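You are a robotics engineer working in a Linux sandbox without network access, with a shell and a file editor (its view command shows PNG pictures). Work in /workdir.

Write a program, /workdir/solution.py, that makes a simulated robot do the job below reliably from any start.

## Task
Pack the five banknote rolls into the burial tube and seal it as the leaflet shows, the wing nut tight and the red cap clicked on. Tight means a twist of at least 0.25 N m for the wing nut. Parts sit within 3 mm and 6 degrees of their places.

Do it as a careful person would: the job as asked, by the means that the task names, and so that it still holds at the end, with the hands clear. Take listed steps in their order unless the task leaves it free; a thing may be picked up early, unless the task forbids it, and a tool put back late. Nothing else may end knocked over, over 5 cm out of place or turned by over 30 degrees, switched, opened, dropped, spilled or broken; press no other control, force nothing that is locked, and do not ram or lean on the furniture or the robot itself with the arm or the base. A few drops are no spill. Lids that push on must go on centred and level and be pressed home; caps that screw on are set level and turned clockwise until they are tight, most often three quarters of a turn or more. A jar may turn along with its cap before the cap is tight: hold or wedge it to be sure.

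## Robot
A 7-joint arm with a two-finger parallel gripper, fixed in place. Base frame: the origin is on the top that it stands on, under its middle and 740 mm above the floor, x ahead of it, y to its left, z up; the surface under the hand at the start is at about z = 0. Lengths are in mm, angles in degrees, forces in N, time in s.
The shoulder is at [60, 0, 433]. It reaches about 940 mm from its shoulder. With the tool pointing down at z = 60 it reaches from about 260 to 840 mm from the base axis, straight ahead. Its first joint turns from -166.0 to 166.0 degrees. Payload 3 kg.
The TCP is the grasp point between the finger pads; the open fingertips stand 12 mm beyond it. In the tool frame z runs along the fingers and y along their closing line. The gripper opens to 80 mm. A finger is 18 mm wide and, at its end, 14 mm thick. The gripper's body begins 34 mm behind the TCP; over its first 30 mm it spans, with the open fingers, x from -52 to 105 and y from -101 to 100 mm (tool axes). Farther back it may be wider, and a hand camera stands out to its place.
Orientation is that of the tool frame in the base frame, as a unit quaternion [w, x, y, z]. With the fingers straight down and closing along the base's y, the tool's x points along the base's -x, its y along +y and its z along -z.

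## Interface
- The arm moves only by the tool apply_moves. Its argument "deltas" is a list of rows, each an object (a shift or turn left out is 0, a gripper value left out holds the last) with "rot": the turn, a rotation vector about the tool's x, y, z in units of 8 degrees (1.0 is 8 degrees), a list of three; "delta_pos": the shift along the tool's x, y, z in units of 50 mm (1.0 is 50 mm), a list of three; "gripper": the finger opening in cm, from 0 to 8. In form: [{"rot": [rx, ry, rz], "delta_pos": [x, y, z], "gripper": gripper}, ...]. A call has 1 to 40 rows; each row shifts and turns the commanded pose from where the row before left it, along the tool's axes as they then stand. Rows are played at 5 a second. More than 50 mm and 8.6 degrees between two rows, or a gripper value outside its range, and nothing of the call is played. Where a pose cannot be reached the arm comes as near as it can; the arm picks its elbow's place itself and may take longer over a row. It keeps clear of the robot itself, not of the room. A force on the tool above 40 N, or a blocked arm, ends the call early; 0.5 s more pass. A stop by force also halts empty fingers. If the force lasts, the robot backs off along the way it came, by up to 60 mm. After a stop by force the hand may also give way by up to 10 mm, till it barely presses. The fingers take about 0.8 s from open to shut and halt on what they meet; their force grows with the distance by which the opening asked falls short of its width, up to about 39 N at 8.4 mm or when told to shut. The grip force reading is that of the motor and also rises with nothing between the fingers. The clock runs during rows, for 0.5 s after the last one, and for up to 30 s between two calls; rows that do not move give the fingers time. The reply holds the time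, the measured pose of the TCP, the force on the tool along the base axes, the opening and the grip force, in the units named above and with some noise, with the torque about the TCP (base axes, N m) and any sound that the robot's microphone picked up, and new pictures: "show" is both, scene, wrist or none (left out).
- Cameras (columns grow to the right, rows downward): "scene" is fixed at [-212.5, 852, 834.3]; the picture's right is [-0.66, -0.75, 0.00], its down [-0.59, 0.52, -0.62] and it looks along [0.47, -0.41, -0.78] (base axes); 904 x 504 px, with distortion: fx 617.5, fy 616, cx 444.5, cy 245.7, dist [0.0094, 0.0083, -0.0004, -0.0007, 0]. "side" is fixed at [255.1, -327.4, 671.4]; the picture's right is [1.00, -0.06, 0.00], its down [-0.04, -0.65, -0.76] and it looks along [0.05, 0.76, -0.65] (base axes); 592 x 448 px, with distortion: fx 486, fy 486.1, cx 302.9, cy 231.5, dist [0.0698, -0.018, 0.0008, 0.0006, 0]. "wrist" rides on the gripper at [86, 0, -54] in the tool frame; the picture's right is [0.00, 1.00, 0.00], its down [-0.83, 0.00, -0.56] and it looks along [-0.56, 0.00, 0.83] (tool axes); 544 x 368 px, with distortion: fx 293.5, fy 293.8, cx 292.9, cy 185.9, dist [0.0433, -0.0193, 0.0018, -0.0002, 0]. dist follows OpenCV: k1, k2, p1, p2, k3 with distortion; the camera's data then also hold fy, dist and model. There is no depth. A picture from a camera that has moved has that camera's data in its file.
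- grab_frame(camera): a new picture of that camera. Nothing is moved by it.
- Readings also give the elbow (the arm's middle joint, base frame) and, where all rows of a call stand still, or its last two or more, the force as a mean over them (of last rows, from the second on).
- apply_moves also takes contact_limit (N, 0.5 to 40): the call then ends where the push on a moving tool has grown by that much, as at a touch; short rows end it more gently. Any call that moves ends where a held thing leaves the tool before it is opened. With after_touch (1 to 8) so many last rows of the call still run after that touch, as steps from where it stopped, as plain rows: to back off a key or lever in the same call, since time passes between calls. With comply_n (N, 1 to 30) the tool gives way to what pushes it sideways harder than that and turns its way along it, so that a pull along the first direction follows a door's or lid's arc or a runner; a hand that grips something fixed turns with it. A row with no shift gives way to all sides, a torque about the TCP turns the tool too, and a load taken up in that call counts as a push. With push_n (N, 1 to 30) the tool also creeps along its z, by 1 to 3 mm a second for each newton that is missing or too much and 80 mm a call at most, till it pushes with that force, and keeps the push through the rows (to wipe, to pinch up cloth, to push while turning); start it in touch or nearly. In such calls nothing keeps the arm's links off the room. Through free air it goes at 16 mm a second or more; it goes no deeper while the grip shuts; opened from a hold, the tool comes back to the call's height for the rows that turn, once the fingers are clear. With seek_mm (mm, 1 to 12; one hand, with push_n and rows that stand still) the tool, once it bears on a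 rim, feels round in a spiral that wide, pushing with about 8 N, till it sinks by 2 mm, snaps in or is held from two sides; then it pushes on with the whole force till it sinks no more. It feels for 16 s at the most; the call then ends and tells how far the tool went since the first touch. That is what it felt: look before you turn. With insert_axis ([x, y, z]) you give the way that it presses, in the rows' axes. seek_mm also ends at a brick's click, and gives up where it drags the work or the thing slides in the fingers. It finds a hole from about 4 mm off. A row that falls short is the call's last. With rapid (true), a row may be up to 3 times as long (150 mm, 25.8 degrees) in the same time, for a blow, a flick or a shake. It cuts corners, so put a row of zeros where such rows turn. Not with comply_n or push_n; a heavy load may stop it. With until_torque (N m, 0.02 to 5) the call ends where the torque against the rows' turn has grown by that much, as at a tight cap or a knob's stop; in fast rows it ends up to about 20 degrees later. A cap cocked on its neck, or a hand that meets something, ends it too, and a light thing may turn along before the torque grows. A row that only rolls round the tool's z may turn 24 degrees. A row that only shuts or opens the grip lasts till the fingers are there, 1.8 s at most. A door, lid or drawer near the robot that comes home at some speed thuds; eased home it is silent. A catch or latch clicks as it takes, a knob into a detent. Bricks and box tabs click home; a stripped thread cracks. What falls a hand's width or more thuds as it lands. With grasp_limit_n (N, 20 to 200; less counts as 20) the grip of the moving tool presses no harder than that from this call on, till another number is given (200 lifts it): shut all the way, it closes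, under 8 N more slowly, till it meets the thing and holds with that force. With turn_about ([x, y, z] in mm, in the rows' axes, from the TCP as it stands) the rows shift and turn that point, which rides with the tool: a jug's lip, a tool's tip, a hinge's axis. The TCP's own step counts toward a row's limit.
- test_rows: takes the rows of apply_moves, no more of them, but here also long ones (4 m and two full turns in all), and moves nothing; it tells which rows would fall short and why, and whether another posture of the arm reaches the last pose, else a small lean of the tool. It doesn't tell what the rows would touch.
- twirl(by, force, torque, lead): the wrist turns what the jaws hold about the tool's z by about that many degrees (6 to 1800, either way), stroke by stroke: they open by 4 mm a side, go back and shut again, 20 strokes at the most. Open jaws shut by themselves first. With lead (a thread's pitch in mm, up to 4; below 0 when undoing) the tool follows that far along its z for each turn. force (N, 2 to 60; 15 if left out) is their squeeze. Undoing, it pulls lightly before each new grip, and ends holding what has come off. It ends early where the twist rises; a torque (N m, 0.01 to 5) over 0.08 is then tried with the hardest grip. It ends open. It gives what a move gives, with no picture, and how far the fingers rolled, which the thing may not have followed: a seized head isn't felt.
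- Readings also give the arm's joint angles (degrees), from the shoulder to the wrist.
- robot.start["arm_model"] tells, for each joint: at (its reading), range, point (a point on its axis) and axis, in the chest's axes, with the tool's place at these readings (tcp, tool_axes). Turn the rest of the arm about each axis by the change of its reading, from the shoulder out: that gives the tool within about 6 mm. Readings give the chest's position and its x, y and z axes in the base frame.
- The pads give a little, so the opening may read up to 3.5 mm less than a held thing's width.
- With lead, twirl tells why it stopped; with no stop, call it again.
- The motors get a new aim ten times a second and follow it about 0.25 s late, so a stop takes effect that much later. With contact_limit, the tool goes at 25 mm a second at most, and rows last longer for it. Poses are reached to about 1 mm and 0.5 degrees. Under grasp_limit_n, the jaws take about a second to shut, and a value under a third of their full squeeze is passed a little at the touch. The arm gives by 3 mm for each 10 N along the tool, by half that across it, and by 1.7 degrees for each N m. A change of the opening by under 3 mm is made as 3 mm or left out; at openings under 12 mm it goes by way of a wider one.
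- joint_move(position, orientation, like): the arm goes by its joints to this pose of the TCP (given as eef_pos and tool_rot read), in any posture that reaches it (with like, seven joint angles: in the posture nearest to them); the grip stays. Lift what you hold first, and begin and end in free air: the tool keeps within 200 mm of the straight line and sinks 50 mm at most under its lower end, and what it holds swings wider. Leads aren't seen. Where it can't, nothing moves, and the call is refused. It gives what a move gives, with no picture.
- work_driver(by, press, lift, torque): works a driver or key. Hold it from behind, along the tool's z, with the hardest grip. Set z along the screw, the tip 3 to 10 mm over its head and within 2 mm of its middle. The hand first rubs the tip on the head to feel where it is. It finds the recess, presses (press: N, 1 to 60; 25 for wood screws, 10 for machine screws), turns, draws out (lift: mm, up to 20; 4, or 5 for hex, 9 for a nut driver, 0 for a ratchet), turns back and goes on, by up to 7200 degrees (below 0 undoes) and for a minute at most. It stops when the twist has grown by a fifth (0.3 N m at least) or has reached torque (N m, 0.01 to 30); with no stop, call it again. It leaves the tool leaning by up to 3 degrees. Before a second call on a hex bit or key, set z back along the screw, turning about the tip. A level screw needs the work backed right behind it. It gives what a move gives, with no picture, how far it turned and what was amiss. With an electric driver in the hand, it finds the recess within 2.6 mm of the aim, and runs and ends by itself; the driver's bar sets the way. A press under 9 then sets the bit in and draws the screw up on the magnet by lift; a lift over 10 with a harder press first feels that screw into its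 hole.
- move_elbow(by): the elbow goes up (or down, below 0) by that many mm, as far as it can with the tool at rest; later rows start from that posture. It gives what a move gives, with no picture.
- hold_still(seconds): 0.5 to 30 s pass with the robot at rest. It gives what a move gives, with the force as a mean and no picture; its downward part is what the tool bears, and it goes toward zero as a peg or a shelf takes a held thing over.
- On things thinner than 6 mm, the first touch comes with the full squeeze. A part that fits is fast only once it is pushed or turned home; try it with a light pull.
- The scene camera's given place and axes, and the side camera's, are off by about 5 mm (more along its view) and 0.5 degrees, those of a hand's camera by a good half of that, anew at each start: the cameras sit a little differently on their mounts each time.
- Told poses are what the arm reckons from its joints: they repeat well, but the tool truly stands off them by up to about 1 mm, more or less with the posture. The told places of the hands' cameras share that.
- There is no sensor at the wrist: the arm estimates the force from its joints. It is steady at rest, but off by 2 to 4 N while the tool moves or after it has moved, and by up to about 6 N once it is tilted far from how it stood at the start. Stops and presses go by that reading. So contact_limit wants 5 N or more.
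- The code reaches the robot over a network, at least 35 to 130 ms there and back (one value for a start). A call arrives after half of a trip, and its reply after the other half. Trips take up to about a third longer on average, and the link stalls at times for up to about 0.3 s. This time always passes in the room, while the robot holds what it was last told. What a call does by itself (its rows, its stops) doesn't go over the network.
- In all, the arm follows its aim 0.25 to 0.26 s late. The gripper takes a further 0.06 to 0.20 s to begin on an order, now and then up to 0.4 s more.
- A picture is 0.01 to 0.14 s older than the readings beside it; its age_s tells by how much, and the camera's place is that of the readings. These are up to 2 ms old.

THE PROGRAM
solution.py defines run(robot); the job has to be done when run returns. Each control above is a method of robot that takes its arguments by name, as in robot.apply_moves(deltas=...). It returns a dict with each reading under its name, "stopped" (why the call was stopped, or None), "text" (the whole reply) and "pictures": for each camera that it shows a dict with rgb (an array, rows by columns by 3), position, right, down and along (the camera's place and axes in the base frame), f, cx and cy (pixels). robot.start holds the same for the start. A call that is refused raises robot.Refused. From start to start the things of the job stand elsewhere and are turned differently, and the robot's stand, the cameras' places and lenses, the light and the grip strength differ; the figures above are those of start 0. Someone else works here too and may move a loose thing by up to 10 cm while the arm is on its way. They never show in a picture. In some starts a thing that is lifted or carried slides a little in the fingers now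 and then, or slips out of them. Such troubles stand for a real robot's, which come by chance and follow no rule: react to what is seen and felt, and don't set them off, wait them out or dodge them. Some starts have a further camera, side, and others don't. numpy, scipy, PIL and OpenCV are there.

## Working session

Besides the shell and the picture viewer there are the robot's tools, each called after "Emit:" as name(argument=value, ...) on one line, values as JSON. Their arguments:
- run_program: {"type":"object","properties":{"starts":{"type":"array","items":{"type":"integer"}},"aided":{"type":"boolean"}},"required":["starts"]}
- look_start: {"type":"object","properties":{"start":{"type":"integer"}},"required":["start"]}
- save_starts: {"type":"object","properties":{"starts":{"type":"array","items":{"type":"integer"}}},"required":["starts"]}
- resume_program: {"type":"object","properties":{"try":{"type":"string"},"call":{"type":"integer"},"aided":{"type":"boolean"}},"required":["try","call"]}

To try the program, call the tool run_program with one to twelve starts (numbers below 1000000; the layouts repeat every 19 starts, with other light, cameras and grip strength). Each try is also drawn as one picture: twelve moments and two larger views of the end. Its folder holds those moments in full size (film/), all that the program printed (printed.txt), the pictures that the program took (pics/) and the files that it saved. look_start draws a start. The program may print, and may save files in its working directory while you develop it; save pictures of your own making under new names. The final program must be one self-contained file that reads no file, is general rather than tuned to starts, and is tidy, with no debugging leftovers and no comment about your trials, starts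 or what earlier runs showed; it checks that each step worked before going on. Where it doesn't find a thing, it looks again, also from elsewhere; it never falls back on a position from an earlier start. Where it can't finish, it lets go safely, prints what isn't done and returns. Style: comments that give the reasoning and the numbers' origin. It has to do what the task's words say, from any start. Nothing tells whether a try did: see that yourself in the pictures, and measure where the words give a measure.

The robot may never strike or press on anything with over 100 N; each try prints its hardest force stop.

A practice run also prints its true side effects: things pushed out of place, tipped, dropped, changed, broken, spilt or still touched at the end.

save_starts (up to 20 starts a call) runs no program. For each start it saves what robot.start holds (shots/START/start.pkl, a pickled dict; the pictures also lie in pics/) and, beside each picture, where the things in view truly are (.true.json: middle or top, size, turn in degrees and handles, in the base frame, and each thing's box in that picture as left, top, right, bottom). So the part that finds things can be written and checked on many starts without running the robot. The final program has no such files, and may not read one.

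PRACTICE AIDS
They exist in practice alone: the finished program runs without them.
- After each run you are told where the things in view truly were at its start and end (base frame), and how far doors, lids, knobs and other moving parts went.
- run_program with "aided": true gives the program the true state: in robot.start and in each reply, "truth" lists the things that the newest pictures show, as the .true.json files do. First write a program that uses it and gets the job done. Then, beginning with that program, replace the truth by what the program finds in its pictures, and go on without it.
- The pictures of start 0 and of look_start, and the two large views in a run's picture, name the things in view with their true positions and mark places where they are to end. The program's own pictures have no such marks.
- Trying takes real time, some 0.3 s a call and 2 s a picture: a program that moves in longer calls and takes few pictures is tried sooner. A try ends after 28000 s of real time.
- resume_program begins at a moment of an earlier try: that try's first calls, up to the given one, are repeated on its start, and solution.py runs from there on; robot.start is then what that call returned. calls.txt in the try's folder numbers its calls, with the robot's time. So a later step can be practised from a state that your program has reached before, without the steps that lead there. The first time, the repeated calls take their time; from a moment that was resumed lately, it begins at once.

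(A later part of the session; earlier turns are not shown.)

```bash
cd /workdir; cat src/a_geo.py src/b_parts.py
```

```text
"""Pack five banknote rolls into the burial tube and seal it, in the leaflet's order:
seal ring, drying puck, roll carrier, rolls, pipe, lid, washer, wing nut, red cap.

Every part is a small solid model. The models are fitted to the edges in the hand camera's
pictures, and the same models keep the hand and the arm clear of things. Sizes of parts and of
the hand were measured in close pictures. Units: mm, degrees, N; poses are 4 x 4 matrices.

Four kinds of numbers recur:
- A slack (three shifts, three turns) says how far a thing may be off before it is fitted. It
  follows from what is known of it: a part on the board can only slide and turn, for example.
- Reaches are the pixels within which an edge is sought, from wide to narrow. The first covers the
  slack; the last, 1.5, is about the blur of a picture.
- Costs weigh one choice against another. A point stands for about 5 degrees of joint motion.
- Speeds (mm/s) are 60 to 200 in free air, 25 near things, and 6 to 12 where contact is expected:
  the arm stops 0.25 s late, and 12 mm/s keeps that within 3 mm, or 10 N.
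"""
import itertools
import re
from functools import cached_property, lru_cache, partial

import cv2
import numpy as np
from scipy.spatial import ConvexHull
from scipy.spatial.transform import Rotation

X, Z = np.eye(3)[::2]
inv, norm = np.linalg.inv, np.linalg.norm


class Trouble(Exception):
    """A step did not work as planned; it may be tried again after a new look."""


# ---------------------------------------------------------------------------------------------
# Poses

def pose(rotation=np.eye(3), place=(0, 0, 0)):
    T = np.eye(4)
    T[:3, :3], T[:3, 3] = rotation, place
    return T


def shift(vector):
    return pose(place=vector)


def turn(vector):
    """The pose of a rotation vector in degrees."""
    return pose(Rotation.from_rotvec(vector, degrees=True).as_matrix())


def spin(axis, angle):
    """Rotation matrices about a coordinate axis (0, 1 or 2), for any array of angles."""
    c, s = np.cos(np.radians(angle)), np.sin(np.radians(angle))
    i, j = (axis + 1) % 3, (axis + 2) % 3
    R = np.zeros(np.shape(angle) + (3, 3))
    R[..., axis, axis], R[..., i, i], R[..., j, j], R[..., j, i], R[..., i, j] = 1, c, c, s, -s
    return R


def put(T, points):
    """Points carried by a pose, or by each of an array of poses."""
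    points = np.asarray(points, float)
    if T.ndim == 2:
        return points @ T[:3, :3].T + T[:3, 3]
    return points @ np.swapaxes(T[..., :3, :3], -1, -2) + T[..., None, :3, 3]


def unit(v):
    return v / (norm(v, axis=-1, keepdims=True) + 1e-9)


def wrap(angle, period=360):
    return (angle + period / 2) % period - period / 2


def heading_of(v):
    return np.degrees(np.arctan2(v[1], v[0]))


def tilt_of(T):
    return np.degrees(np.arccos(np.clip(T[2, 2], -1, 1)))


def twist(A, B):
    """The rotation vector from pose A to pose B, in A's axes."""
    return Rotation.from_matrix(A[:3, :3].T @ B[:3, :3]).as_rotvec(degrees=True)


def swing(a, b):
    """The shortest turn that takes direction a to direction b."""
    axis = np.cross(a, b)
    return turn(unit(axis) * np.degrees(np.arctan2(norm(axis), np.dot(a, b))))


def about(point, T):
    """The motion T made about a point instead of the origin."""
    return shift(point) @ T @ shift(-np.asarray(point))


def raised(T, height):
    return shift(Z * height) @ T


def between(A, B, stride, sweep):
    """Poses after A up to B, no more than stride mm and sweep degrees apart."""
    way, bend = B[:3, 3] - A[:3, 3], twist(A, B)
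    count = max(1, int(np.ceil(max(norm(way) / stride, norm(bend) / sweep) - 1e-6)))
    return [shift(way * k / count) @ A @ turn(bend * k / count) for k in range(1, count + 1)]


def stance(heading, lean=0.0):
    """A tool pose with the fingers down. The hand camera looks toward the heading; with lean
    above 0 the hand leans that way, which lifts the camera's side."""
    return pose(spin(2, heading) @ spin(1, lean) @ np.diag([-1.0, 1.0, -1.0]))


# ---------------------------------------------------------------------------------------------
# Solids

def line_points(a, b, pitch):
    """Points along a line, short of its ends, with their tangents."""
    a, b = np.asarray(a, float), np.asarray(b, float)
    count = max(1, int(norm(b - a) / pitch))
    return a + np.outer((np.arange(count) + 0.5) / count, b - a), np.tile(unit(b - a), (count, 1))


class Tube:
    """A rod, ring or cone along z: radius below (and on top), from z0 to z1, with a bore."""

    def __init__(self, radius, z0, z1, bore=0.0, top=None, at=(0.0, 0.0)):
        self.radius, self.z0, self.z1, self.bore, self.at = radius, z0, z1, bore, np.array(at)
        self.slope = 0.0 if top is None else (top - radius) / (z1 - z0)

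    def radius_at(self, z):
        return self.radius + self.slope * (z - self.z0)

    def distance(self, P):
        rho, z = np.hypot(P[..., 0] - self.at[0], P[..., 1] - self.at[1]), P[..., 2]
        side = rho - (self.radius_at(np.clip(z, self.z0, self.z1)) if self.slope else self.radius)
        if self.bore:
            side = np.maximum(side, self.bore - rho)
        end = np.maximum(self.z0 - z, z - self.z1)
        return np.where((side > 0) & (end > 0), np.hypot(side, end), np.maximum(side, end))

    def blocks(self, P, D, grow):
        """Whether the lines from P to P + D pass through the solid, grown by so much."""
        p, d = P[:, :2] - self.at, D[:, :2]
        a, b = (d * d).sum(1) + 1e-9, (p * d).sum(1)
        radius = min(self.radius, self.radius_at(self.z1)) + grow
        half = np.sqrt(np.maximum(b * b - a * ((p * p).sum(1) - radius ** 2), 0))
        ends = (np.array([[self.z0 - grow], [self.z1 + grow]]) - P[:, 2]) / (D[:, 2] + 1e-9)
        first = np.maximum(np.maximum((-b - half) / a, ends.min(0)), 0)
        last = np.minimum(np.minimum((-b + half) / a, ends.max(0)), 1)
        widest = np.maximum(norm(p + d * first[:, None], axis=1), norm(p + d * last[:, None], axis=1))
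        return (first < last) & (widest > (self.bore and self.bore - grow))

    def creases(self, pitch):
        for z in (self.z0, self.z1):
            for r in filter(None, (self.radius_at(z), self.bore)):
                a = np.linspace(0, 2 * np.pi, max(12, int(2 * np.pi * r / pitch)), endpoint=False)
                out = np.c_[np.cos(a), np.sin(a), 0 * a]
                yield np.r_[self.at, z] + r * out, np.cross(Z, out)

    def limbs(self, eye, pitch):
        """The two lines where the round side turns away from the eye."""
        off = eye[:2] - self.at
        cosine = self.radius_at(eye[2]) / (norm(off) + 1e-9)
        if abs(cosine) < 1:
            for a in np.arctan2(off[1], off[0]) + np.arccos(cosine) * np.array([1, -1]):
                out = np.array([np.cos(a), np.sin(a)])
                ends = [np.r_[self.at + out * self.radius_at(z), z] for z in (self.z0, self.z1)]
                yield line_points(*ends, pitch)


class Block:
    """The convex solid round some corners. Its distance errs on the near side."""

    def __init__(self, corners):
        self.corners = np.array(corners, float)
        self.planes = np.unique(ConvexHull(self.corners).equations.round(4) + 0.0, axis=0)

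    def distance(self, P):
        flat = self.planes[:, :3] @ P.reshape(-1, 3).T + self.planes[:, 3:]
        return flat.max(0).reshape(P.shape[:-1])

    def blocks(self, P, D, grow):
        outside, rate = self.planes[:, :3] @ P.T + self.planes[:, 3:] - grow, self.planes[:, :3] @ D.T + 1e-9
        meets = -outside / rate
        return np.where(rate < 0, meets, 0).max(0, initial=0) < np.where(rate > 0, meets, 1).min(0, initial=1)

    def creases(self, pitch):
        on = np.abs(self.corners @ self.planes[:, :3].T + self.planes[:, 3]) < 0.1
        for i, j in itertools.combinations(range(len(on)), 2):
            if (on[i] & on[j]).sum() >= 2:
                yield line_points(self.corners[i], self.corners[j], pitch)

    def limbs(self, eye, pitch):
        return ()


def box(xs, ys, zs):
    return Block(list(itertools.product(xs, ys, zs)))


def prism(outline, ys):
    """An outline of (x, z) points drawn out along y."""
    return Block([(x, y, z) for x, z in outline for y in ys])


def rectangle(half_x, half_y, z, x=0.0, y=0.0):
    corners = [(x + i * half_x, y + j * half_y, z) for i, j in ((1, 1), (-1, 1), (-1, -1), (1, -1))]
    return list(zip(corners, corners[1:] + corners[:1]))


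def joined(pieces):
    return tuple(np.concatenate(column) for column in zip(*pieces))


class Shape:
    """Solids that move as one. pitch is the spacing of their edge points, tint their colour;
    lines, if given, are the only edges that pictures are searched for. Above the height dome,
    edges are rounded off and show only against the background."""

    def __init__(self, solids, pitch=50.0, name=None, tint=None, lines=None, dome=np.inf):
        self.solids, self.pitch, self.name, self.tint, self.dome = solids, pitch, name, tint, dome
        self.skin, tangents = joined(piece for s in solids for piece in s.creases(pitch))
        self.drawn = lines is not None
        self.edges = (joined(line_points(a, b, pitch) for a, b in lines) if self.drawn
                      else (self.skin, tangents))
        extent = np.concatenate([self.skin] + [s.corners for s in solids if isinstance(s, Block)])
        self.low, self.high = extent.min(0), extent.max(0)
        self.middle = (self.low + self.high) / 2
        self.radius = norm(extent - self.middle, axis=1).max()

    def distance(self, P):
        return np.min([s.distance(P) for s in self.solids], axis=0)

    def blocks(self, P, eye, grow=-0.15):
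        return np.any([s.blocks(P, eye - P, grow) for s in self.solids], axis=0)

    def outline(self, eye):
        """The edge points and tangents that an eye (in the shape's frame) can see."""
        if self.drawn:
            return self.edges
        P, T = joined([self.edges] + [p for s in self.solids for p in s.limbs(eye, self.pitch)])
        keep = ~self.blocks(P, eye) & (norm(np.cross(unit(eye - P), T), axis=1) > 0.3)
        soft = P[:, 2] > self.dome
        if soft.any():
            keep[soft] &= ~self.blocks(P[soft], 2 * P[soft] - eye)
        return P[keep], T[keep]


class Thing:
    """A shape at a pose in the base frame. One in doubt needs a close look before it is taken."""

    def __init__(self, shape, T, doubt=False):
        self.shape, self.T, self.name, self.doubt = shape, T, shape.name, doubt

    def moved(self, motion):
        return Thing(self.shape, motion @ self.T)

    @property
    def middle(self):
        return put(self.T, self.shape.middle)

    @cached_property
    def skin(self):
        return put(self.T, self.shape.skin)

    @cached_property
    def bounds(self):
        corners = put(self.T, list(itertools.product(*zip(self.shape.low, self.shape.high))))
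        return corners.min(0), corners.max(0)


def gap(points, things, radii=0.0, far=40.0):
    """For each set of points (the last axis but one), the least distance to any of the things.
    Gaps wider than far are of no interest."""
    least = np.full(points.shape[:-1], far) + radii
    flat, out = points.reshape(-1, 3), least.reshape(-1)
    slack = far + np.max(radii)
    low, high = flat.min(0) - slack, flat.max(0) + slack
    for thing in things:
        shape = thing.shape
        if (thing.bounds[0] > high).any() or (thing.bounds[1] < low).any():
            continue
        local = thing.T[:3, :3].T @ flat.T - (thing.T[:3, 3] @ thing.T[:3, :3])[:, None]
        near = np.flatnonzero(((local > shape.low[:, None] - slack)
                               & (local < shape.high[:, None] + slack)).all(0))
        if len(near):
            out[near] = np.minimum(out[near], shape.distance(local[:, near].T))
    return (least - radii).min(-1)


def hidden(points, eye, things, grow=-0.15):
    """Which points lie behind any of the things, as seen from the eye."""
    out, rays = np.zeros(len(points), bool), unit(points - eye)
    for thing in things:
        passes = norm(np.cross(rays, thing.middle - eye), axis=1)
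        near = np.flatnonzero(passes < thing.shape.radius + grow + 1)
        if len(near):
            back = inv(thing.T)
            out[near] |= thing.shape.blocks(put(back, points[near]), put(back, eye), grow)
    return out

# ---------------------------------------------------------------------------------------------
# The kit. A part's origin is the middle of its underside, with z up as in the leaflet.

BORE = 4.3                                  # all that goes on the 8 mm rod has this hole
CUPS = [put(turn(Z * 72 * k), X * 35.1) for k in range(5)]
CUP_FLOOR, CUP_RIM = 4.0, 21.5
WING = [(8.2, 1.3), (22.4, 8.2), (24.7, 18.0), (20.1, 21.3), (8.2, 11.5)]

SHAPES = {shape.name: shape for shape in (
    Shape([Tube(58, 0, 6, bore=52.1)], 6, "ring"),
    Shape([Tube(27, 0, 14, bore=4.5)], 3, "puck", "blue"),
    Shape([Tube(50.5, 0, CUP_FLOOR, bore=BORE), Tube(8, CUP_FLOOR, 48, bore=BORE)]
          + [Tube(15.15, CUP_FLOOR, CUP_RIM, bore=12.65, at=c[:2]) for c in CUPS], 5, "carrier"),
    Shape([Tube(10.7, 0, 2, top=12), Tube(12, 2, 63), Tube(12, 63, 65, top=10.7), Tube(1.7, -0.1, 65.1)],
          2.5, "roll", "orange"),
    Shape([Tube(55.2, 0, 110, bore=52.1)], 6, "pipe"),
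    Shape([Tube(51.5, 0, 10, bore=BORE), Tube(57.8, 10, 16, bore=BORE), Tube(20.5, 16, 31.5, bore=BORE)],
          4, "lid"),
    Shape([Tube(15, 0, 9, bore=4.4)], 2, "washer"),
    Shape([Tube(9.3, 0, 12, bore=4.2), Tube(9.3, 12, 13, bore=4.2, top=8.1), prism(WING, (-1.8, 1.8)),
           prism([(-x, z) for x, z in WING], (-1.8, 1.8))], 1.8, "nut"),
    Shape([Tube(7.4, 0, 20.5, bore=4), Tube(7.4, 20.5, 23, top=4)], 1.5, "cap", "red", dome=20))}

SMALL = ("washer", "nut", "cap")

# The foot: a square plate, the spigot that ring and pipe go round, and the rod.
PLATE, SPIGOT, ROD_TIP = 10.0, 24.0, 186.0
FOOT = Shape([box((-60, 60), (-60, 60), (0, PLATE)), Tube(51.5, PLATE, SPIGOT, top=49.3),
              Tube(4, SPIGOT, ROD_TIP)], 5)

# Where each part's underside comes to rest, above the foot's: the heights of the parts under it.
# The nut slides down to where its thread takes, and is then screwed down onto the washer.
SEATS = {"ring": PLATE, "puck": SPIGOT, "carrier": SPIGOT + 14, "pipe": PLATE + 6, "lid": 116.0,
         "washer": 147.5, "nut": 164.0, "cap": 177.4}
NUT_DOWN, THREAD_PITCH = 156.5, 1.25        # an M8 thread

# The board's frame: the origin is on the table under its middle, x points to the leaflet, y along
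# the board. Fixed on it are the foot's frame, two rails for the ring and five roll holders.
BOARD_TOP, RAIL_TOP, BOARD_HALF = 8.0, 14.0, np.array([150.0, 350.0])
FOOT_PLACE = np.array([30.0, 0.0, BOARD_TOP])
RAILS = [box((12, 128), (y - 3, y + 3), (BOARD_TOP, RAIL_TOP)) for y in (130, 190)]
HOLDERS = [Tube(17, BOARD_TOP, 16, bore=12.8, at=(x, 295)) for x in range(-110, 111, 55)]
BOARD = Shape([box((-150, 150), (-350, 350), (0, BOARD_TOP))], 10,
              lines=rectangle(144, 344, BOARD_TOP) + rectangle(68.6, 68.6, 16, 30)
              + rectangle(60.8, 60.8, 16, 30))
FRAME = Shape([box((-38.6, 98.6), (-68.6, 68.6), (BOARD_TOP, 16))], 4,
              lines=rectangle(68.6, 68.6, 16, 30) + rectangle(60.8, 60.8, 16, 30))
FITTINGS = Shape(RAILS + HOLDERS, 6)

# The leaflet leans back at 60 degrees on a prop; the origin is under its lower edge.
CARD = [(0, -210, 5), (0, 210, 5), (148, 210, 266), (148, -210, 266)]
LEAFLET = Shape([prism([(-3, 0), (195, 0), (153, 266), (148, 266)], (-210, 210))], 10,
                lines=list(zip(CARD, CARD[1:] + CARD[:1])))
LEAFLET_PLACE = np.array([169.5, 0.0, 0.0])

# The table, and the two walls of the corner it stands in (the board's frame).
TABLE = Shape([box((-1500, 1500), (-1500, 1500), (-300, 0))], 500)
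WALLS = Shape([box((365, 900), (-1500, 1500), (0, 1500)), box((-1500, 900), (620, 1200), (0, 1500))], 500)
```

```bash
cd /workdir; cat src/c_arm.py src/d_eye.py
```

```text
# ---------------------------------------------------------------------------------------------
# The robot's body. Lengths and ranges are those of robot.start["arm_model"] with all joints at 0;
# the joints turn about z and y by turns.

SHOULDER = np.array([60.0, 0.0, 433.0])
LINKS = np.array([[0, 0, 0], [0, 0, 0], [0, 0, 316], [82.5, 0, 0], [-82.5, 0, 384], [0, 0, 0],
                  [-88, 0, 207]], float)
RANGES = np.array([[-164, 164], [-99, 99], [-164, 164], [6, 174], [-164, 164], [-33, 179],
                   [-209, 119]], float)

# The stand: plate, column and camera mast. Then the arm's own foot.
STAND = Thing(Shape([box((-210, 153), (-130, 215), (66, 101)), Tube(95, 0, 70),
                     Tube(38, 100, 1500, at=(-160, 170))], 40), np.eye(4))
TRUNK = Thing(Shape([Tube(76, 100, 250, at=(60, 0)), box((-100, 60), (-95, 95), (100, 235)),
                     Tube(66, 250, 400, at=(60, 0))]), np.eye(4))

# Balls that cover the links: (joint, x, y, z, radius) in the frame behind that joint.
BALLS = np.array([
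    (0, 0, -68, 0, 60), (0, 0, 0, 0, 62), (0, 0, 68, 0, 60), (0, 0, -35, -65, 60),
    (1, 0, 35, 65, 60), (1, 0, 0, 135, 60), (2, 0, 0, -110, 60), (2, 25, 20, -55, 60),
    (3, 0, 58, 0, 56), (3, 0, 0, 0, 58), (3, 0, -58, 0, 56), (3, -50, -25, 50, 60),
    (4, 0, 0, -275, 60), (4, 0, 10, -220, 60), (4, 0, 48, -175, 48), (4, 0, 75, -130, 42),
    (4, 0, 85, -90, 42), (4, 0, 85, -48, 46), (4, 0, 80, 0, 53), (4, 0, 35, 0, 55),
    (5, 0, -8, 0, 53), (5, -45, 0, 0, 52), (5, -88, 0, -40, 49), (5, -88, 0, -5, 49),
    (5, -88, 0, 35, 48), (6, 0, 0, -135, 49), (6, 16, -62, -124, 29), (6, -16, -62, -124, 29),
    (6, 0, 62, -113, 16), (6, 0, 90, -113, 16),
    (6, 0, -72, -68, 42), (6, 0, 0, -68, 42), (6, 0, 72, -68, 42), (6, 92, 0, -66, 24),
    (6, -38, 0, -62, 26), (6, 0, 45, -10, 24), (6, 0, -45, -10, 24)], float)
UPPER_ARM, FOREARM, WRIST, HAND = slice(0, 8), slice(8, 17), slice(17, 30), slice(30, None)


def lattice(block, pitch):
    """Points all over a block of eight corners that are listed as by box()."""
    c = block.corners.reshape(2, 2, 2, 3)
    counts = [int(np.ceil(norm(np.diff(c, axis=k), axis=-1).max() / pitch)) + 1 for k in range(3)]
    weights = [np.c_[np.linspace(1, 0, n), np.linspace(0, 1, n)] for n in counts]
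    outer = np.ones(counts, bool)
    outer[1:-1, 1:-1, 1:-1] = False
    return np.einsum("ia,jb,kc,abcd->ijkd", *weights, c)[outer]


def fingers(opening):
    """Tip, slanting shank and root of both fingers, in the tool frame."""
    pieces = [((-9, 9), [(0, 12), (0, -3.5), (14, 12), (14, -3.5)]),
              ((-10, 10), [(6, -3.5), (15, -24), (15.5, -3.5), (31, -24)]),
              ((-10.5, 10.5), [(12, -24), (12, -34), (31, -24), (31, -34)])]
    return [Block([(x, side * (opening / 2 + out), z) for x in xs for out, z in outline])
            for side in (1, -1) for xs, outline in pieces]


# The palm, the box on its back, the camera and its stalk.
HAND_BODY = np.concatenate([lattice(block, 7.5) for block in (
    Block([(s * x, y, z) for s in (-1, 1) for y in (-101, 101) for x, z in ((19, -34), (27, -104))]),
    box((-52, -24), (-16, 16), (-82, -42)),
    prism([(73, -64), (99, -47), (86, -86), (112, -68)], (-14, 14)),
    prism([(24, -102), (24, -87), (84, -81), (78, -68)], (-6, 6)))])


@lru_cache(maxsize=None)
def finger_points(opening):
    return np.concatenate([lattice(block, 5.0) for block in fingers(opening)])


def hand_points(opening):
    return np.concatenate([HAND_BODY, finger_points(round(opening * 2) / 2)])


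def frames(q):
    """The poses behind the seven joints, the last being the tool's; q may hold many postures."""
    q = np.asarray(q, float)
    out = np.zeros(q.shape + (4, 4))
    place, R = SHOULDER, np.eye(3)
    for i in range(7):
        place, R = place + R @ LINKS[i], R @ spin(1 if i % 2 else 2, q[..., i])
        out[..., i, :3, :3], out[..., i, :3, 3], out[..., i, 3, 3] = R, place, 1
    return out


def headroom(q):
    """Degrees left to each joint. The elbow's lower end is the straight arm, at 27 degrees."""
    low = np.maximum(RANGES[:, 0], [-999, -999, -999, 27, -999, -999, -999])
    return np.minimum(q - low, RANGES[:, 1] - q)


def postures(T):
    """All postures that reach a tool pose, found in closed form for each angle of the last joint:
    that fixes the wrist's middle, whose distance gives the elbow, and so on inward."""
    q7 = np.arange(*RANGES[6], 1.5)
    F6 = T[:3, :3] @ spin(2, -q7)
    wrist = T[:3, 3] - F6 @ LINKS[6] - SHOULDER
    upper, lower = LINKS[2] + LINKS[3], LINKS[4]
    cosine = ((wrist ** 2).sum(1) - upper @ upper - lower @ lower) / (2 * norm(upper) * norm(lower))
    found = []
    with np.errstate(invalid="ignore"):
        q4 = np.degrees(np.arccos(cosine) + np.arccos(unit(upper) @ unit(lower)))
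        in4, in6 = spin(1, -q4) @ upper + lower, np.einsum("nji,nj->ni", F6, wrist)
        roll = np.degrees(np.arcsin(-in6[:, 1] / in4[:, 0]))
        for q5 in (roll, wrap(180 - roll)):
            q6 = np.arctan2(in4[:, 0] * np.cos(np.radians(q5)), in4[:, 2]) - np.arctan2(in6[:, 0], in6[:, 2])
            q6 = wrap(np.degrees(q6) - RANGES[5].mean()) + RANGES[5].mean()
            F3 = F6 @ spin(1, -q6) @ spin(2, -q5) @ spin(1, -q4)
            for s in (1, -1):
                shoulder = np.degrees([np.arctan2(s * F3[:, 1, 2], s * F3[:, 0, 2]),
                                       s * np.arccos(F3[:, 2, 2]),
                                       np.arctan2(s * F3[:, 2, 1], -s * F3[:, 2, 0])])
                found.append(np.c_[shoulder.T, q4, q5, q6, q7])
        found = np.concatenate(found)
        return found[(headroom(found) > 3).all(1)]


def follow(q, path):
    """The postures that rows along a path lead to: the arm takes the least joint motion."""
    trail = [q]
    scale = np.array([0.003] * 3 + [1.0] * 3)      # brings mm and radians to a like size
    for T in path:
        for _ in range(2):
            F = frames(q)
            axes = np.where((np.arange(7) % 2)[:, None], F[..., :3, 1], F[..., :3, 2])
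            tool = F[:, 6]
            J = np.concatenate([np.cross(axes, tool[:, None, :3, 3] - F[..., :3, 3]), axes], -1) * scale
            bend = np.cross(tool[:, :3, :3], T[:3, :3], axis=-2).sum(-1) / 2
            error = np.c_[T[:3, 3] - tool[:, :3, 3], bend] * scale
            weights = np.linalg.solve(np.swapaxes(J, 1, 2) @ J + 1e-5 * np.eye(6), error[..., None])
            q = q + np.degrees(J @ weights)[..., 0]
        trail.append(q)
    return np.stack(trail, 1)


def arm_gap(q, things):
    """The least gap of the arm's links to the things and to the robot itself."""
    F = frames(q)[..., BALLS[:, 0].astype(int), :, :]
    P, r = np.einsum("...ij,...j->...i", F[..., :3, :3], BALLS[:, 1:4]) + F[..., :3, 3], BALLS[:, 4]
    links, outer = slice(4, HAND.start), slice(WRIST.start, None)
    least = np.minimum(gap(P[..., links, :], things, r[links]), gap(P[..., outer, :], [TRUNK], r[outer]))
    for a, b in ((UPPER_ARM, outer), (FOREARM, HAND)):
        apart = norm(P[..., a, None, :] - P[..., None, b, :], axis=-1) - r[a, None] - r[b]
        least = np.minimum(least, apart.min((-1, -2)))
    return least


def strain(q):
    """How awkward a posture is: joints near their ends, the elbow or wrist swung out."""
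    return (0.25 * (np.clip(16 - headroom(q), 0, None) ** 2).sum(-1)
            + 0.25 * np.abs(q[..., 2]) + 0.15 * np.abs(q[..., 4]) + np.clip(np.abs(q[..., 4]) - 110, 0, None))


def journey(a, b):
    """The effort of a joint move, in degrees; the last joint alone does little harm."""
    return norm((b - a) * [1, 1, 1, 1, 0.8, 0.8, 0.5], axis=-1)


ARM_MARGIN = 10.0       # the balls are generous, so the true gap is wider


def best_posture(path, things, near, spare=3.0):
    """The cost and the postures along a path of tool poses, or None where the arm can't make it
    with spare degrees left to each joint. The path begins at its tightest pose; rows retrace it
    the same way in both directions."""
    q = postures(path[0])
    if not len(q):
        return None
    q = q[np.argsort(strain(q) + 0.2 * journey(near, q))]
    _, first = np.unique((q / 14).round(), axis=0, return_index=True)
    steps = [T for A, B in zip(path, path[1:]) for T in between(A, B, 20, 10)]
    trails = follow(q[np.sort(first)[:40]], steps)
    arrives = norm(frames(trails[:, -1])[:, 6, :3, 3] - path[-1][:3, 3], axis=1) < 1
    trails = trails[arrives & (headroom(trails).min((1, 2)) > spare)]
    if not len(trails):
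        return None
    clear = arm_gap(trails, things).min(1)
    cost = strain(trails).max(1) + 0.2 * journey(near, trails[:, -1]) + 2 * np.clip(25 - clear, 0, None)
    cost[clear < ARM_MARGIN] = np.inf
    best = cost.argmin()
    return (cost[best], trails[best]) if np.isfinite(cost[best]) else None


def route(start, goal, things, points):
    """Postures to pass so that joint moves from start to goal keep the arm and the points (the
    hand and its load, in the tool frame) clear: straight, or by way of postures out of a cloud
    that lies above the straight way. Branches grow through the cloud from both ends till they meet."""
    def room(q):
        # With the margin of 22 mm, the 8 keep the hand outside the 26 that the robot insists on.
        tool = put(frames(q)[..., 6, :, :], points)
        return np.min([gap(tool, things), gap(tool, [TRUNK]) - 8, arm_gap(q, things) + 12], axis=0)

    margin = min(22.0, room(np.array([start, goal])).min() - 2)

    def free(a, b):
        way = np.linspace(a, b, int(np.abs(b - a).max() / 2.5) + 2)
        return all(room(part).min() >= margin for part in (way[::6], way))

    if free(start, goal):
        return [goal]
    cloud = np.concatenate([follow(q[None], between(T, raised(T, 280), 20, 10))[0, 2::3]
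                            for q in np.linspace(start, goal, 5) for T in [frames(q)[6]]])
    random, trees = np.random.default_rng(0), ([[start]], [[goal]])

    def length(way):        # each stop costs time too
        return journey(np.array(way[:-1]), np.array(way[1:])).sum() + 25 * len(way)

    for spread in (0, 12, 25, 40, 60, 60):
        stops = random.normal(np.repeat(cloud, 3, axis=0), spread) if spread else cloud
        stops = stops[(headroom(stops).min(1) > 4) & (room(stops) > margin)]
        for tree, q in itertools.product(trees, stops):
            nearest = min(tree, key=lambda branch: journey(branch[-1], q))
            for branch in (tree[0], nearest):
                if free(branch[-1], q):
                    tree.append(branch + [q])
                    break
        pairs = sorted(itertools.product(*trees), key=lambda pair: journey(pair[0][-1], pair[1][-1]))[:150]
        for out, back in sorted(pairs, key=lambda pair: length(pair[0] + pair[1][::-1])):
            if free(out[-1], back[-1]):
                return out[1:] + back[::-1][np.array_equal(out[-1], back[-1]):]
    raise Trouble("no clear way for the arm")


def straight_legs(a, b):
    """A joint move in legs that joint_move takes as they are: it allows 200 mm of bulge and
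    50 mm of sag."""
    P = frames(np.linspace(a, b, 15))[:, 6, :3, 3]
    bulge = norm(P - np.linspace(P[0], P[-1], 15), axis=1).max()
    if bulge < 150 and P[:, 2].min() > min(P[0, 2], P[-1, 2]) - 30:
        return [b]
    return straight_legs(a, (a + b) / 2) + straight_legs((a + b) / 2, b)


class Arm:
    """The robot's controls in the base frame. Rows count from the commanded pose, kept in aim."""

    def __init__(self, robot):
        self.robot, self.clicked = robot, False
        self.note(robot.start)
        self.aim = self.tool

    def note(self, reply):
        w, x, y, z = reply["tool_rot"]
        self.reply, self.width = reply, reply["width"]
        self.tool = pose(Rotation.from_quat([x, y, z, w]).as_matrix(), reply["eef_pos"])
        self.q = np.array(reply["joint angles"])
        self.clicked |= bool(re.search("heard: .*(snap|click)", reply.get("text", "")))
        return reply

    def astray(self):
        """Poses are reached to 1 mm and 0.5 degrees; more means a load or a lost aim."""
        return norm(self.tool[:3, 3] - self.aim[:3, 3]) > 1.6 or norm(twist(self.tool, self.aim)) > 0.9

    def move(self, *targets, speed=200.0, sweep=8.0, opening=None, rest=0, loaded=False, **options):
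        """Straight lines through the targets at speed mm/s; a target may be a pair (pose, speed).
        Returns why the call was stopped, or None. Unless loaded, a lost aim is taken anew."""
        if not loaded and self.astray():
            self.aim = self.tool
        path = [self.aim]
        for target in targets:
            T, pace = target if isinstance(target, tuple) else (target, speed)
            path += between(path[-1], T, pace / 5, sweep)
        # Rows are played at 5 a second, 40 to a call, in units of 8 degrees, 50 mm and 1 cm.
        rows = [{"rot": (twist(A, B) / 8).round(6).tolist(),
                 "delta_pos": (put(inv(A), B[:3, 3]) / 50).round(6).tolist()}
                for A, B in zip(path, path[1:])] + [{} for _ in range(rest)]
        if opening is not None:
            rows[0]["gripper"] = float(np.clip(opening, 0, 80)) / 10
        show = options.pop("show", None)
        for first in range(0, len(rows), 40):
            extra = {"show": show} if show and first + 40 >= len(rows) else {}
            reply = self.note(self.robot.apply_moves(deltas=rows[first:first + 40], **options, **extra))
            if reply["stopped"]:
                self.aim = self.tool
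                return reply["stopped"]
        self.aim = path[-1]
        return None

    def glide(self, *targets, **options):
        """A move through free air, which has to arrive."""
        stopped = self.move(*targets, **options)
        if stopped or norm(self.tool[:3, 3] - self.aim[:3, 3]) > 5:
            raise Trouble(f"the hand did not arrive ({stopped})")

    def grip(self, opening, **options):
        self.move(opening=opening, rest=1, loaded=True, **options)

    def travel(self, goal, things, points):
        """Go to a posture by the joints, round the things."""
        for stop in route(self.q, goal, things, points):
            for q in straight_legs(self.q, stop):
                self.leg(q)

    def leg(self, q, halvings=3):
        """One joint move. A refused one is made in halves, and a refused short one by rows."""
        T = frames(q)[6]
        x, y, z, w = Rotation.from_matrix(T[:3, :3]).as_quat().tolist()
        try:
            self.note(self.robot.joint_move(position=T[:3, 3].tolist(), orientation=[w, x, y, z],
                                            like=q.tolist()))
        except self.robot.Refused:
            if not halvings:
                return self.glide(T)
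            self.leg((self.q + q) / 2, halvings - 1)
            return self.leg(q, halvings - 1)
        self.aim = self.tool if self.reply["stopped"] else T
        if self.reply["stopped"]:
            raise Trouble(f"the arm was stopped on its way ({self.reply['stopped']})")


# ---------------------------------------------------------------------------------------------
# Pictures

def sample(image, uv, method=cv2.INTER_LINEAR):
    """An image's values at any array of pixel places."""
    flat = uv.reshape(-1, 2).astype(np.float32)
    rows = np.resize(flat, (len(flat) // 1024 + 1, 1024, 2))       # remap wants a 2-D map
    out = cv2.remap(image, rows, None, method, borderMode=cv2.BORDER_REPLICATE)
    return out.reshape((-1,) + image.shape[2:])[:len(flat)].reshape(uv.shape[:-1] + image.shape[2:])


def blur(image, sigma):
    return cv2.GaussianBlur(image, (0, 0), sigma)


class View:
    """A picture with its camera. T is the camera's pose: the told one, corrected by mount."""

    def __init__(self, picture, mount=np.eye(4)):
        u, _, v = np.linalg.svd(np.array([picture[k] for k in ("right", "down", "along")], float).T)
        self.told = pose(u @ v, picture["position"])
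        self.T = self.told @ mount
        self.focal = np.array([picture["f"], picture.get("fy", picture["f"])])
        self.centre = np.array([picture["cx"], picture["cy"]])
        self.dist = np.array(picture.get("dist", np.zeros(5)), float)
        self.rgb = np.asarray(picture["rgb"], np.float32)
        self.size = np.array(self.rgb.shape[1::-1])
        self.clear = np.pad(np.ones(self.size[::-1] - 6, np.uint8), 3)

    @property
    def eye(self):
        return self.T[:3, 3]

    def pixels(self, P):
        """Pixel places of points; those behind the camera land outside the picture."""
        C = (P - self.eye) @ self.T[:3, :3]
        depth = np.maximum(C[..., 2], 1e-3)
        x, y = C[..., 0] / depth, C[..., 1] / depth
        k1, k2, p1, p2, k3 = self.dist
        r = np.minimum(x * x + y * y, 1.6)      # beyond the corners the lens formula folds back
        g = 1 + r * (k1 + r * (k2 + r * k3)) + 2 * np.clip(p1 * y + p2 * x, -0.1, 0.1)
        return np.stack([x * g + p2 * r, y * g + p1 * r], -1) * self.focal + self.centre

    def sees(self, uv, mask=None):
        u, v = np.moveaxis(np.clip(uv + 0.5, 0, self.size - 1).astype(int), -1, 0)
        return (self.clear if mask is None else mask)[v, u] > 0

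    def ground(self, uv, z):
        """Where the rays of pixels meet the level z; far away if they don't."""
        if not len(uv):
            return np.zeros((0, 3))
        bent = ((uv - self.centre) / self.focal).reshape(-1, 1, 2)
        flat = cv2.undistortPoints(bent, np.eye(3), self.dist)[:, 0]
        rays = np.c_[flat, np.ones(len(flat))] @ self.T[:3, :3].T
        return self.eye + rays * ((z - self.eye[2]) / np.minimum(rays[:, 2:], -1e-3))

    def without(self, bodies, margin):
        """The mask of clear pixels, less the outlines of these sets of points and a margin."""
        mask = self.clear.copy()
        for points in bodies:
            points = points[(points - self.eye) @ self.T[:3, 2] > 5]
            if len(points):
                hull = cv2.convexHull(self.pixels(points).clip(-3000, 3000).round().astype(np.int32))
                cv2.fillConvexPoly(mask, hull, 0)
                cv2.polylines(mask, [hull], True, 0, 2 * margin)
        return mask

    @cached_property
    def smooth(self):
        """The picture with its grain eased, scaled so that steps count alike in light and shade."""
        return blur(self.rgb, 0.7) / np.sqrt(blur(self.rgb.mean(2), 12) + 10)[..., None]

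    @cached_property
    def slopes(self):
        """Each pixel's edge as a complex number: its strength, in units of the grain, and twice the
        angle of its normal, so that light-on-dark and dark-on-light are the same."""
        g = cv2.Sobel(self.smooth, -1, 1, 0) + 1j * cv2.Sobel(self.smooth, -1, 0, 1)
        doubled = (g * g).sum(2)
        strength = np.sqrt(np.abs(doubled)) + 1e-6
        return doubled / strength / max(np.median(strength), 0.5)

    @cached_property
    def grain(self):
        return max(np.median(norm(self.smooth[:, 1:] - self.smooth[:, :-1], axis=2)), 0.1)

    def field(self, sigma):
        """The edges levelled to 0..1 against their neighbourhood and spread by sigma pixels."""
        strength = np.abs(self.slopes).astype(np.float32)
        level = self.slopes / (np.maximum(cv2.dilate(strength, np.ones((3, 3))), strength) + 3)
        return blur(np.dstack([level.real, level.imag]).astype(np.float32), sigma) * max(1, 0.9 * sigma)

    @cached_property
    def fields(self):
        return {"fine": self.field(0.4), "coarse": self.field(1.6)}

    @cached_property
    def edgels(self):
        """The pixels on the crests of edges, and the edges' directions there."""
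        strength = np.abs(self.slopes).astype(np.float32)
        v, u = np.nonzero((strength > 4) & (self.clear > 0))
        uv, half = np.c_[u, v].astype(float), np.angle(self.slopes[v, u]) / 2
        normal = np.c_[np.cos(half), np.sin(half)]
        crest = strength[v, u] >= np.maximum(sample(strength, uv + normal), sample(strength, uv - normal))
        return uv[crest], normal[crest] @ [[0, 1], [-1, 0]]

    @cached_property
    def tints(self):
        """Masks of the kit's colours, from log(red / green) and log(blue / green) after the
        picture's own greys are set to 0. The bounds lie halfway from grey to each colour."""
        log = np.log(blur(self.rgb, 0.9) + 4)
        a, b = log[..., 0] - log[..., 1], log[..., 2] - log[..., 1]
        grey = np.hypot(a + 0.05, b + 0.15) < 0.17      # the room's light is a little yellow
        if grey.mean() > 0.03:
            a, b = a - np.median(a[grey]), b - np.median(b[grey])
        lit = self.rgb.max(2) > 25
        red = (a > 0.5) & (b > -0.35 * a)
        masks = {"green": (blur(a, 1.2) < -0.13) & (b < 0), "blue": (a < -0.1) & (b > 0.18),
                 "orange": (a > 0.16) & (b < 0.03) & ~red, "red": red}
        return {name: (mask & lit).astype(np.float32) for name, mask in masks.items()}

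    def likeness(self, P, T, grade):
        """How well the picture's edges run along a model's (about 0 by chance, up to 1): as a plain
        mean, and as the geometric mean of the best and the worst direction, in which one straight
        line alone counts for nothing. P and T may hold many poses of the model."""
        uv = self.pixels(P)
        dx, dy = np.moveaxis(unit(self.pixels(P + T * 0.2) - uv), -1, 0)
        edge = sample(self.fields[grade], uv)
        agreement = self.sees(uv) * (edge[..., 0] * (dy * dy - dx * dx) - 2 * edge[..., 1] * dx * dy)

        def determinant(w, floor):
            xx, yy, xy = ((w * a * b).sum(-1) for a, b in ((dx, dx), (dy, dy), (dx, dy)))
            return (xx + floor) * (yy + floor) - xy ** 2

        mean = agreement.mean(-1)
        return mean, (mean > 0) * np.sqrt(np.maximum(determinant(agreement, 0), 0) / determinant(1, 0.5))

    def outline(self, thing, others):
        """The thing's edge points and tangents that this picture can show, and their share of all."""
        P, T = thing.shape.outline(put(inv(thing.T), self.eye))
        P, T = put(thing.T, P), T @ thing.T[:3, :3].T
        keep = self.sees(self.pixels(P))
        keep[keep] = ~hidden(P[keep], self.eye, others)
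        return P[keep], T[keep], keep.mean()

    def sightings(self, thing, others, reach):
        """For the thing's edge points: the point, how many pixels its image moves across the edge
        for each mm along the base axes, and how far off (up to reach) the picture's edge is."""
        P, T, _ = self.outline(thing, others)
        uv, side = self.pixels(P), unit(np.cross(P - self.eye, T))
        along = unit(self.pixels(P + T * 0.1) - uv)
        across = along @ [[0, 1], [-1, 0]]
        gain = side * ((self.pixels(P + side * 0.1) - uv) * across).sum(1, keepdims=True) / 0.1
        s = np.arange(-reach - 1, reach + 1.01, 0.5)
        line = uv[:, None] + across[:, None] * s[:, None]
        profile = sum(sample(self.smooth, line + k * along[:, None], cv2.INTER_CUBIC)
                      for k in (-1.3, 0, 1.3)) / 3      # three lines side by side, against the grain
        step = norm(profile[:, 2:] - profile[:, :-2], axis=2)
        before, here, after, s = step[:, :-2], step[:, 1:-1], step[:, 2:], s[2:-2]
        merit = here * (here >= before) * (here >= after) * np.exp(-0.85 * (s / reach) ** 2)
        best = np.arange(len(P)), merit.argmax(1)
        before, here, after = before[best], here[best], after[best]
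        offset = s[best[1]] + 0.25 * (before - after) / np.minimum(before - 2 * here + after, -1e-6)
        found = (merit[best] > 0) & (here > 1.6 * self.grain)
        return P[found], gain[found], offset[found]


def motion(x, centre):
    """A small shift and turn (six numbers) about a centre."""
    return shift(x[:3]) @ about(centre, turn(x[3:]))


def levers(P, gain, centre):
    """Pixels of offset for each of the six numbers of a motion about the centre."""
    return np.c_[gain, np.radians(np.cross(P - centre, gain))]


def robust_step(J, offsets, reach, so_far):
    """The step that best explains the offsets, in units of each unknown's expected size. Stray
    edges are weighted down; errors of neighbouring points are alike, so each counts as 0.7 px."""
    step = np.zeros(J.shape[1])
    for _ in range(4):
        weights = 2 / (1 + ((offsets - J @ step) / (reach / 4)) ** 2)
        stiffness = J.T @ (J * weights[:, None]) + np.eye(len(step))
        step = np.linalg.solve(stiffness, J.T @ (weights * offsets) - so_far)
    return step


def correction(things, views, others, slack, reaches=(5, 3.5, 2.5, 2, 1.5), axes=np.eye(3)):
    """The motion that brings things, moved as one, onto their edges in the views. slack is how
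    far the first of them may be off: three shifts and three turns, along the given axes."""
    basis, total, moved = np.kron(np.eye(2), axes) * slack, np.zeros(6), np.eye(4)
    for reach in reaches:
        now = [thing.moved(moved) for thing in things]
        P, gain, offsets = joined(view.sightings(thing, others + [t for t in now if t is not thing], reach)
                                  for view in views for thing in now)
        step = robust_step(levers(P, gain, now[0].middle) @ basis, offsets, reach, total)
        total += step
        moved = motion(basis @ step, now[0].middle) @ moved
    return moved


def fit(thing, *arguments, **options):
    return thing.moved(correction([thing], *arguments, **options))


def evidence(thing, views, others):
    """The likeness of the thing's visible edges, and how many whole sights that rests on."""
    total = sights = 0.0
    for view in views:
        P, T, share = view.outline(thing, others)
        if len(P):
            total, sights = total + share * view.likeness(P, T, "fine")[1], sights + share
    return total / (sights + 0.1), sights
```

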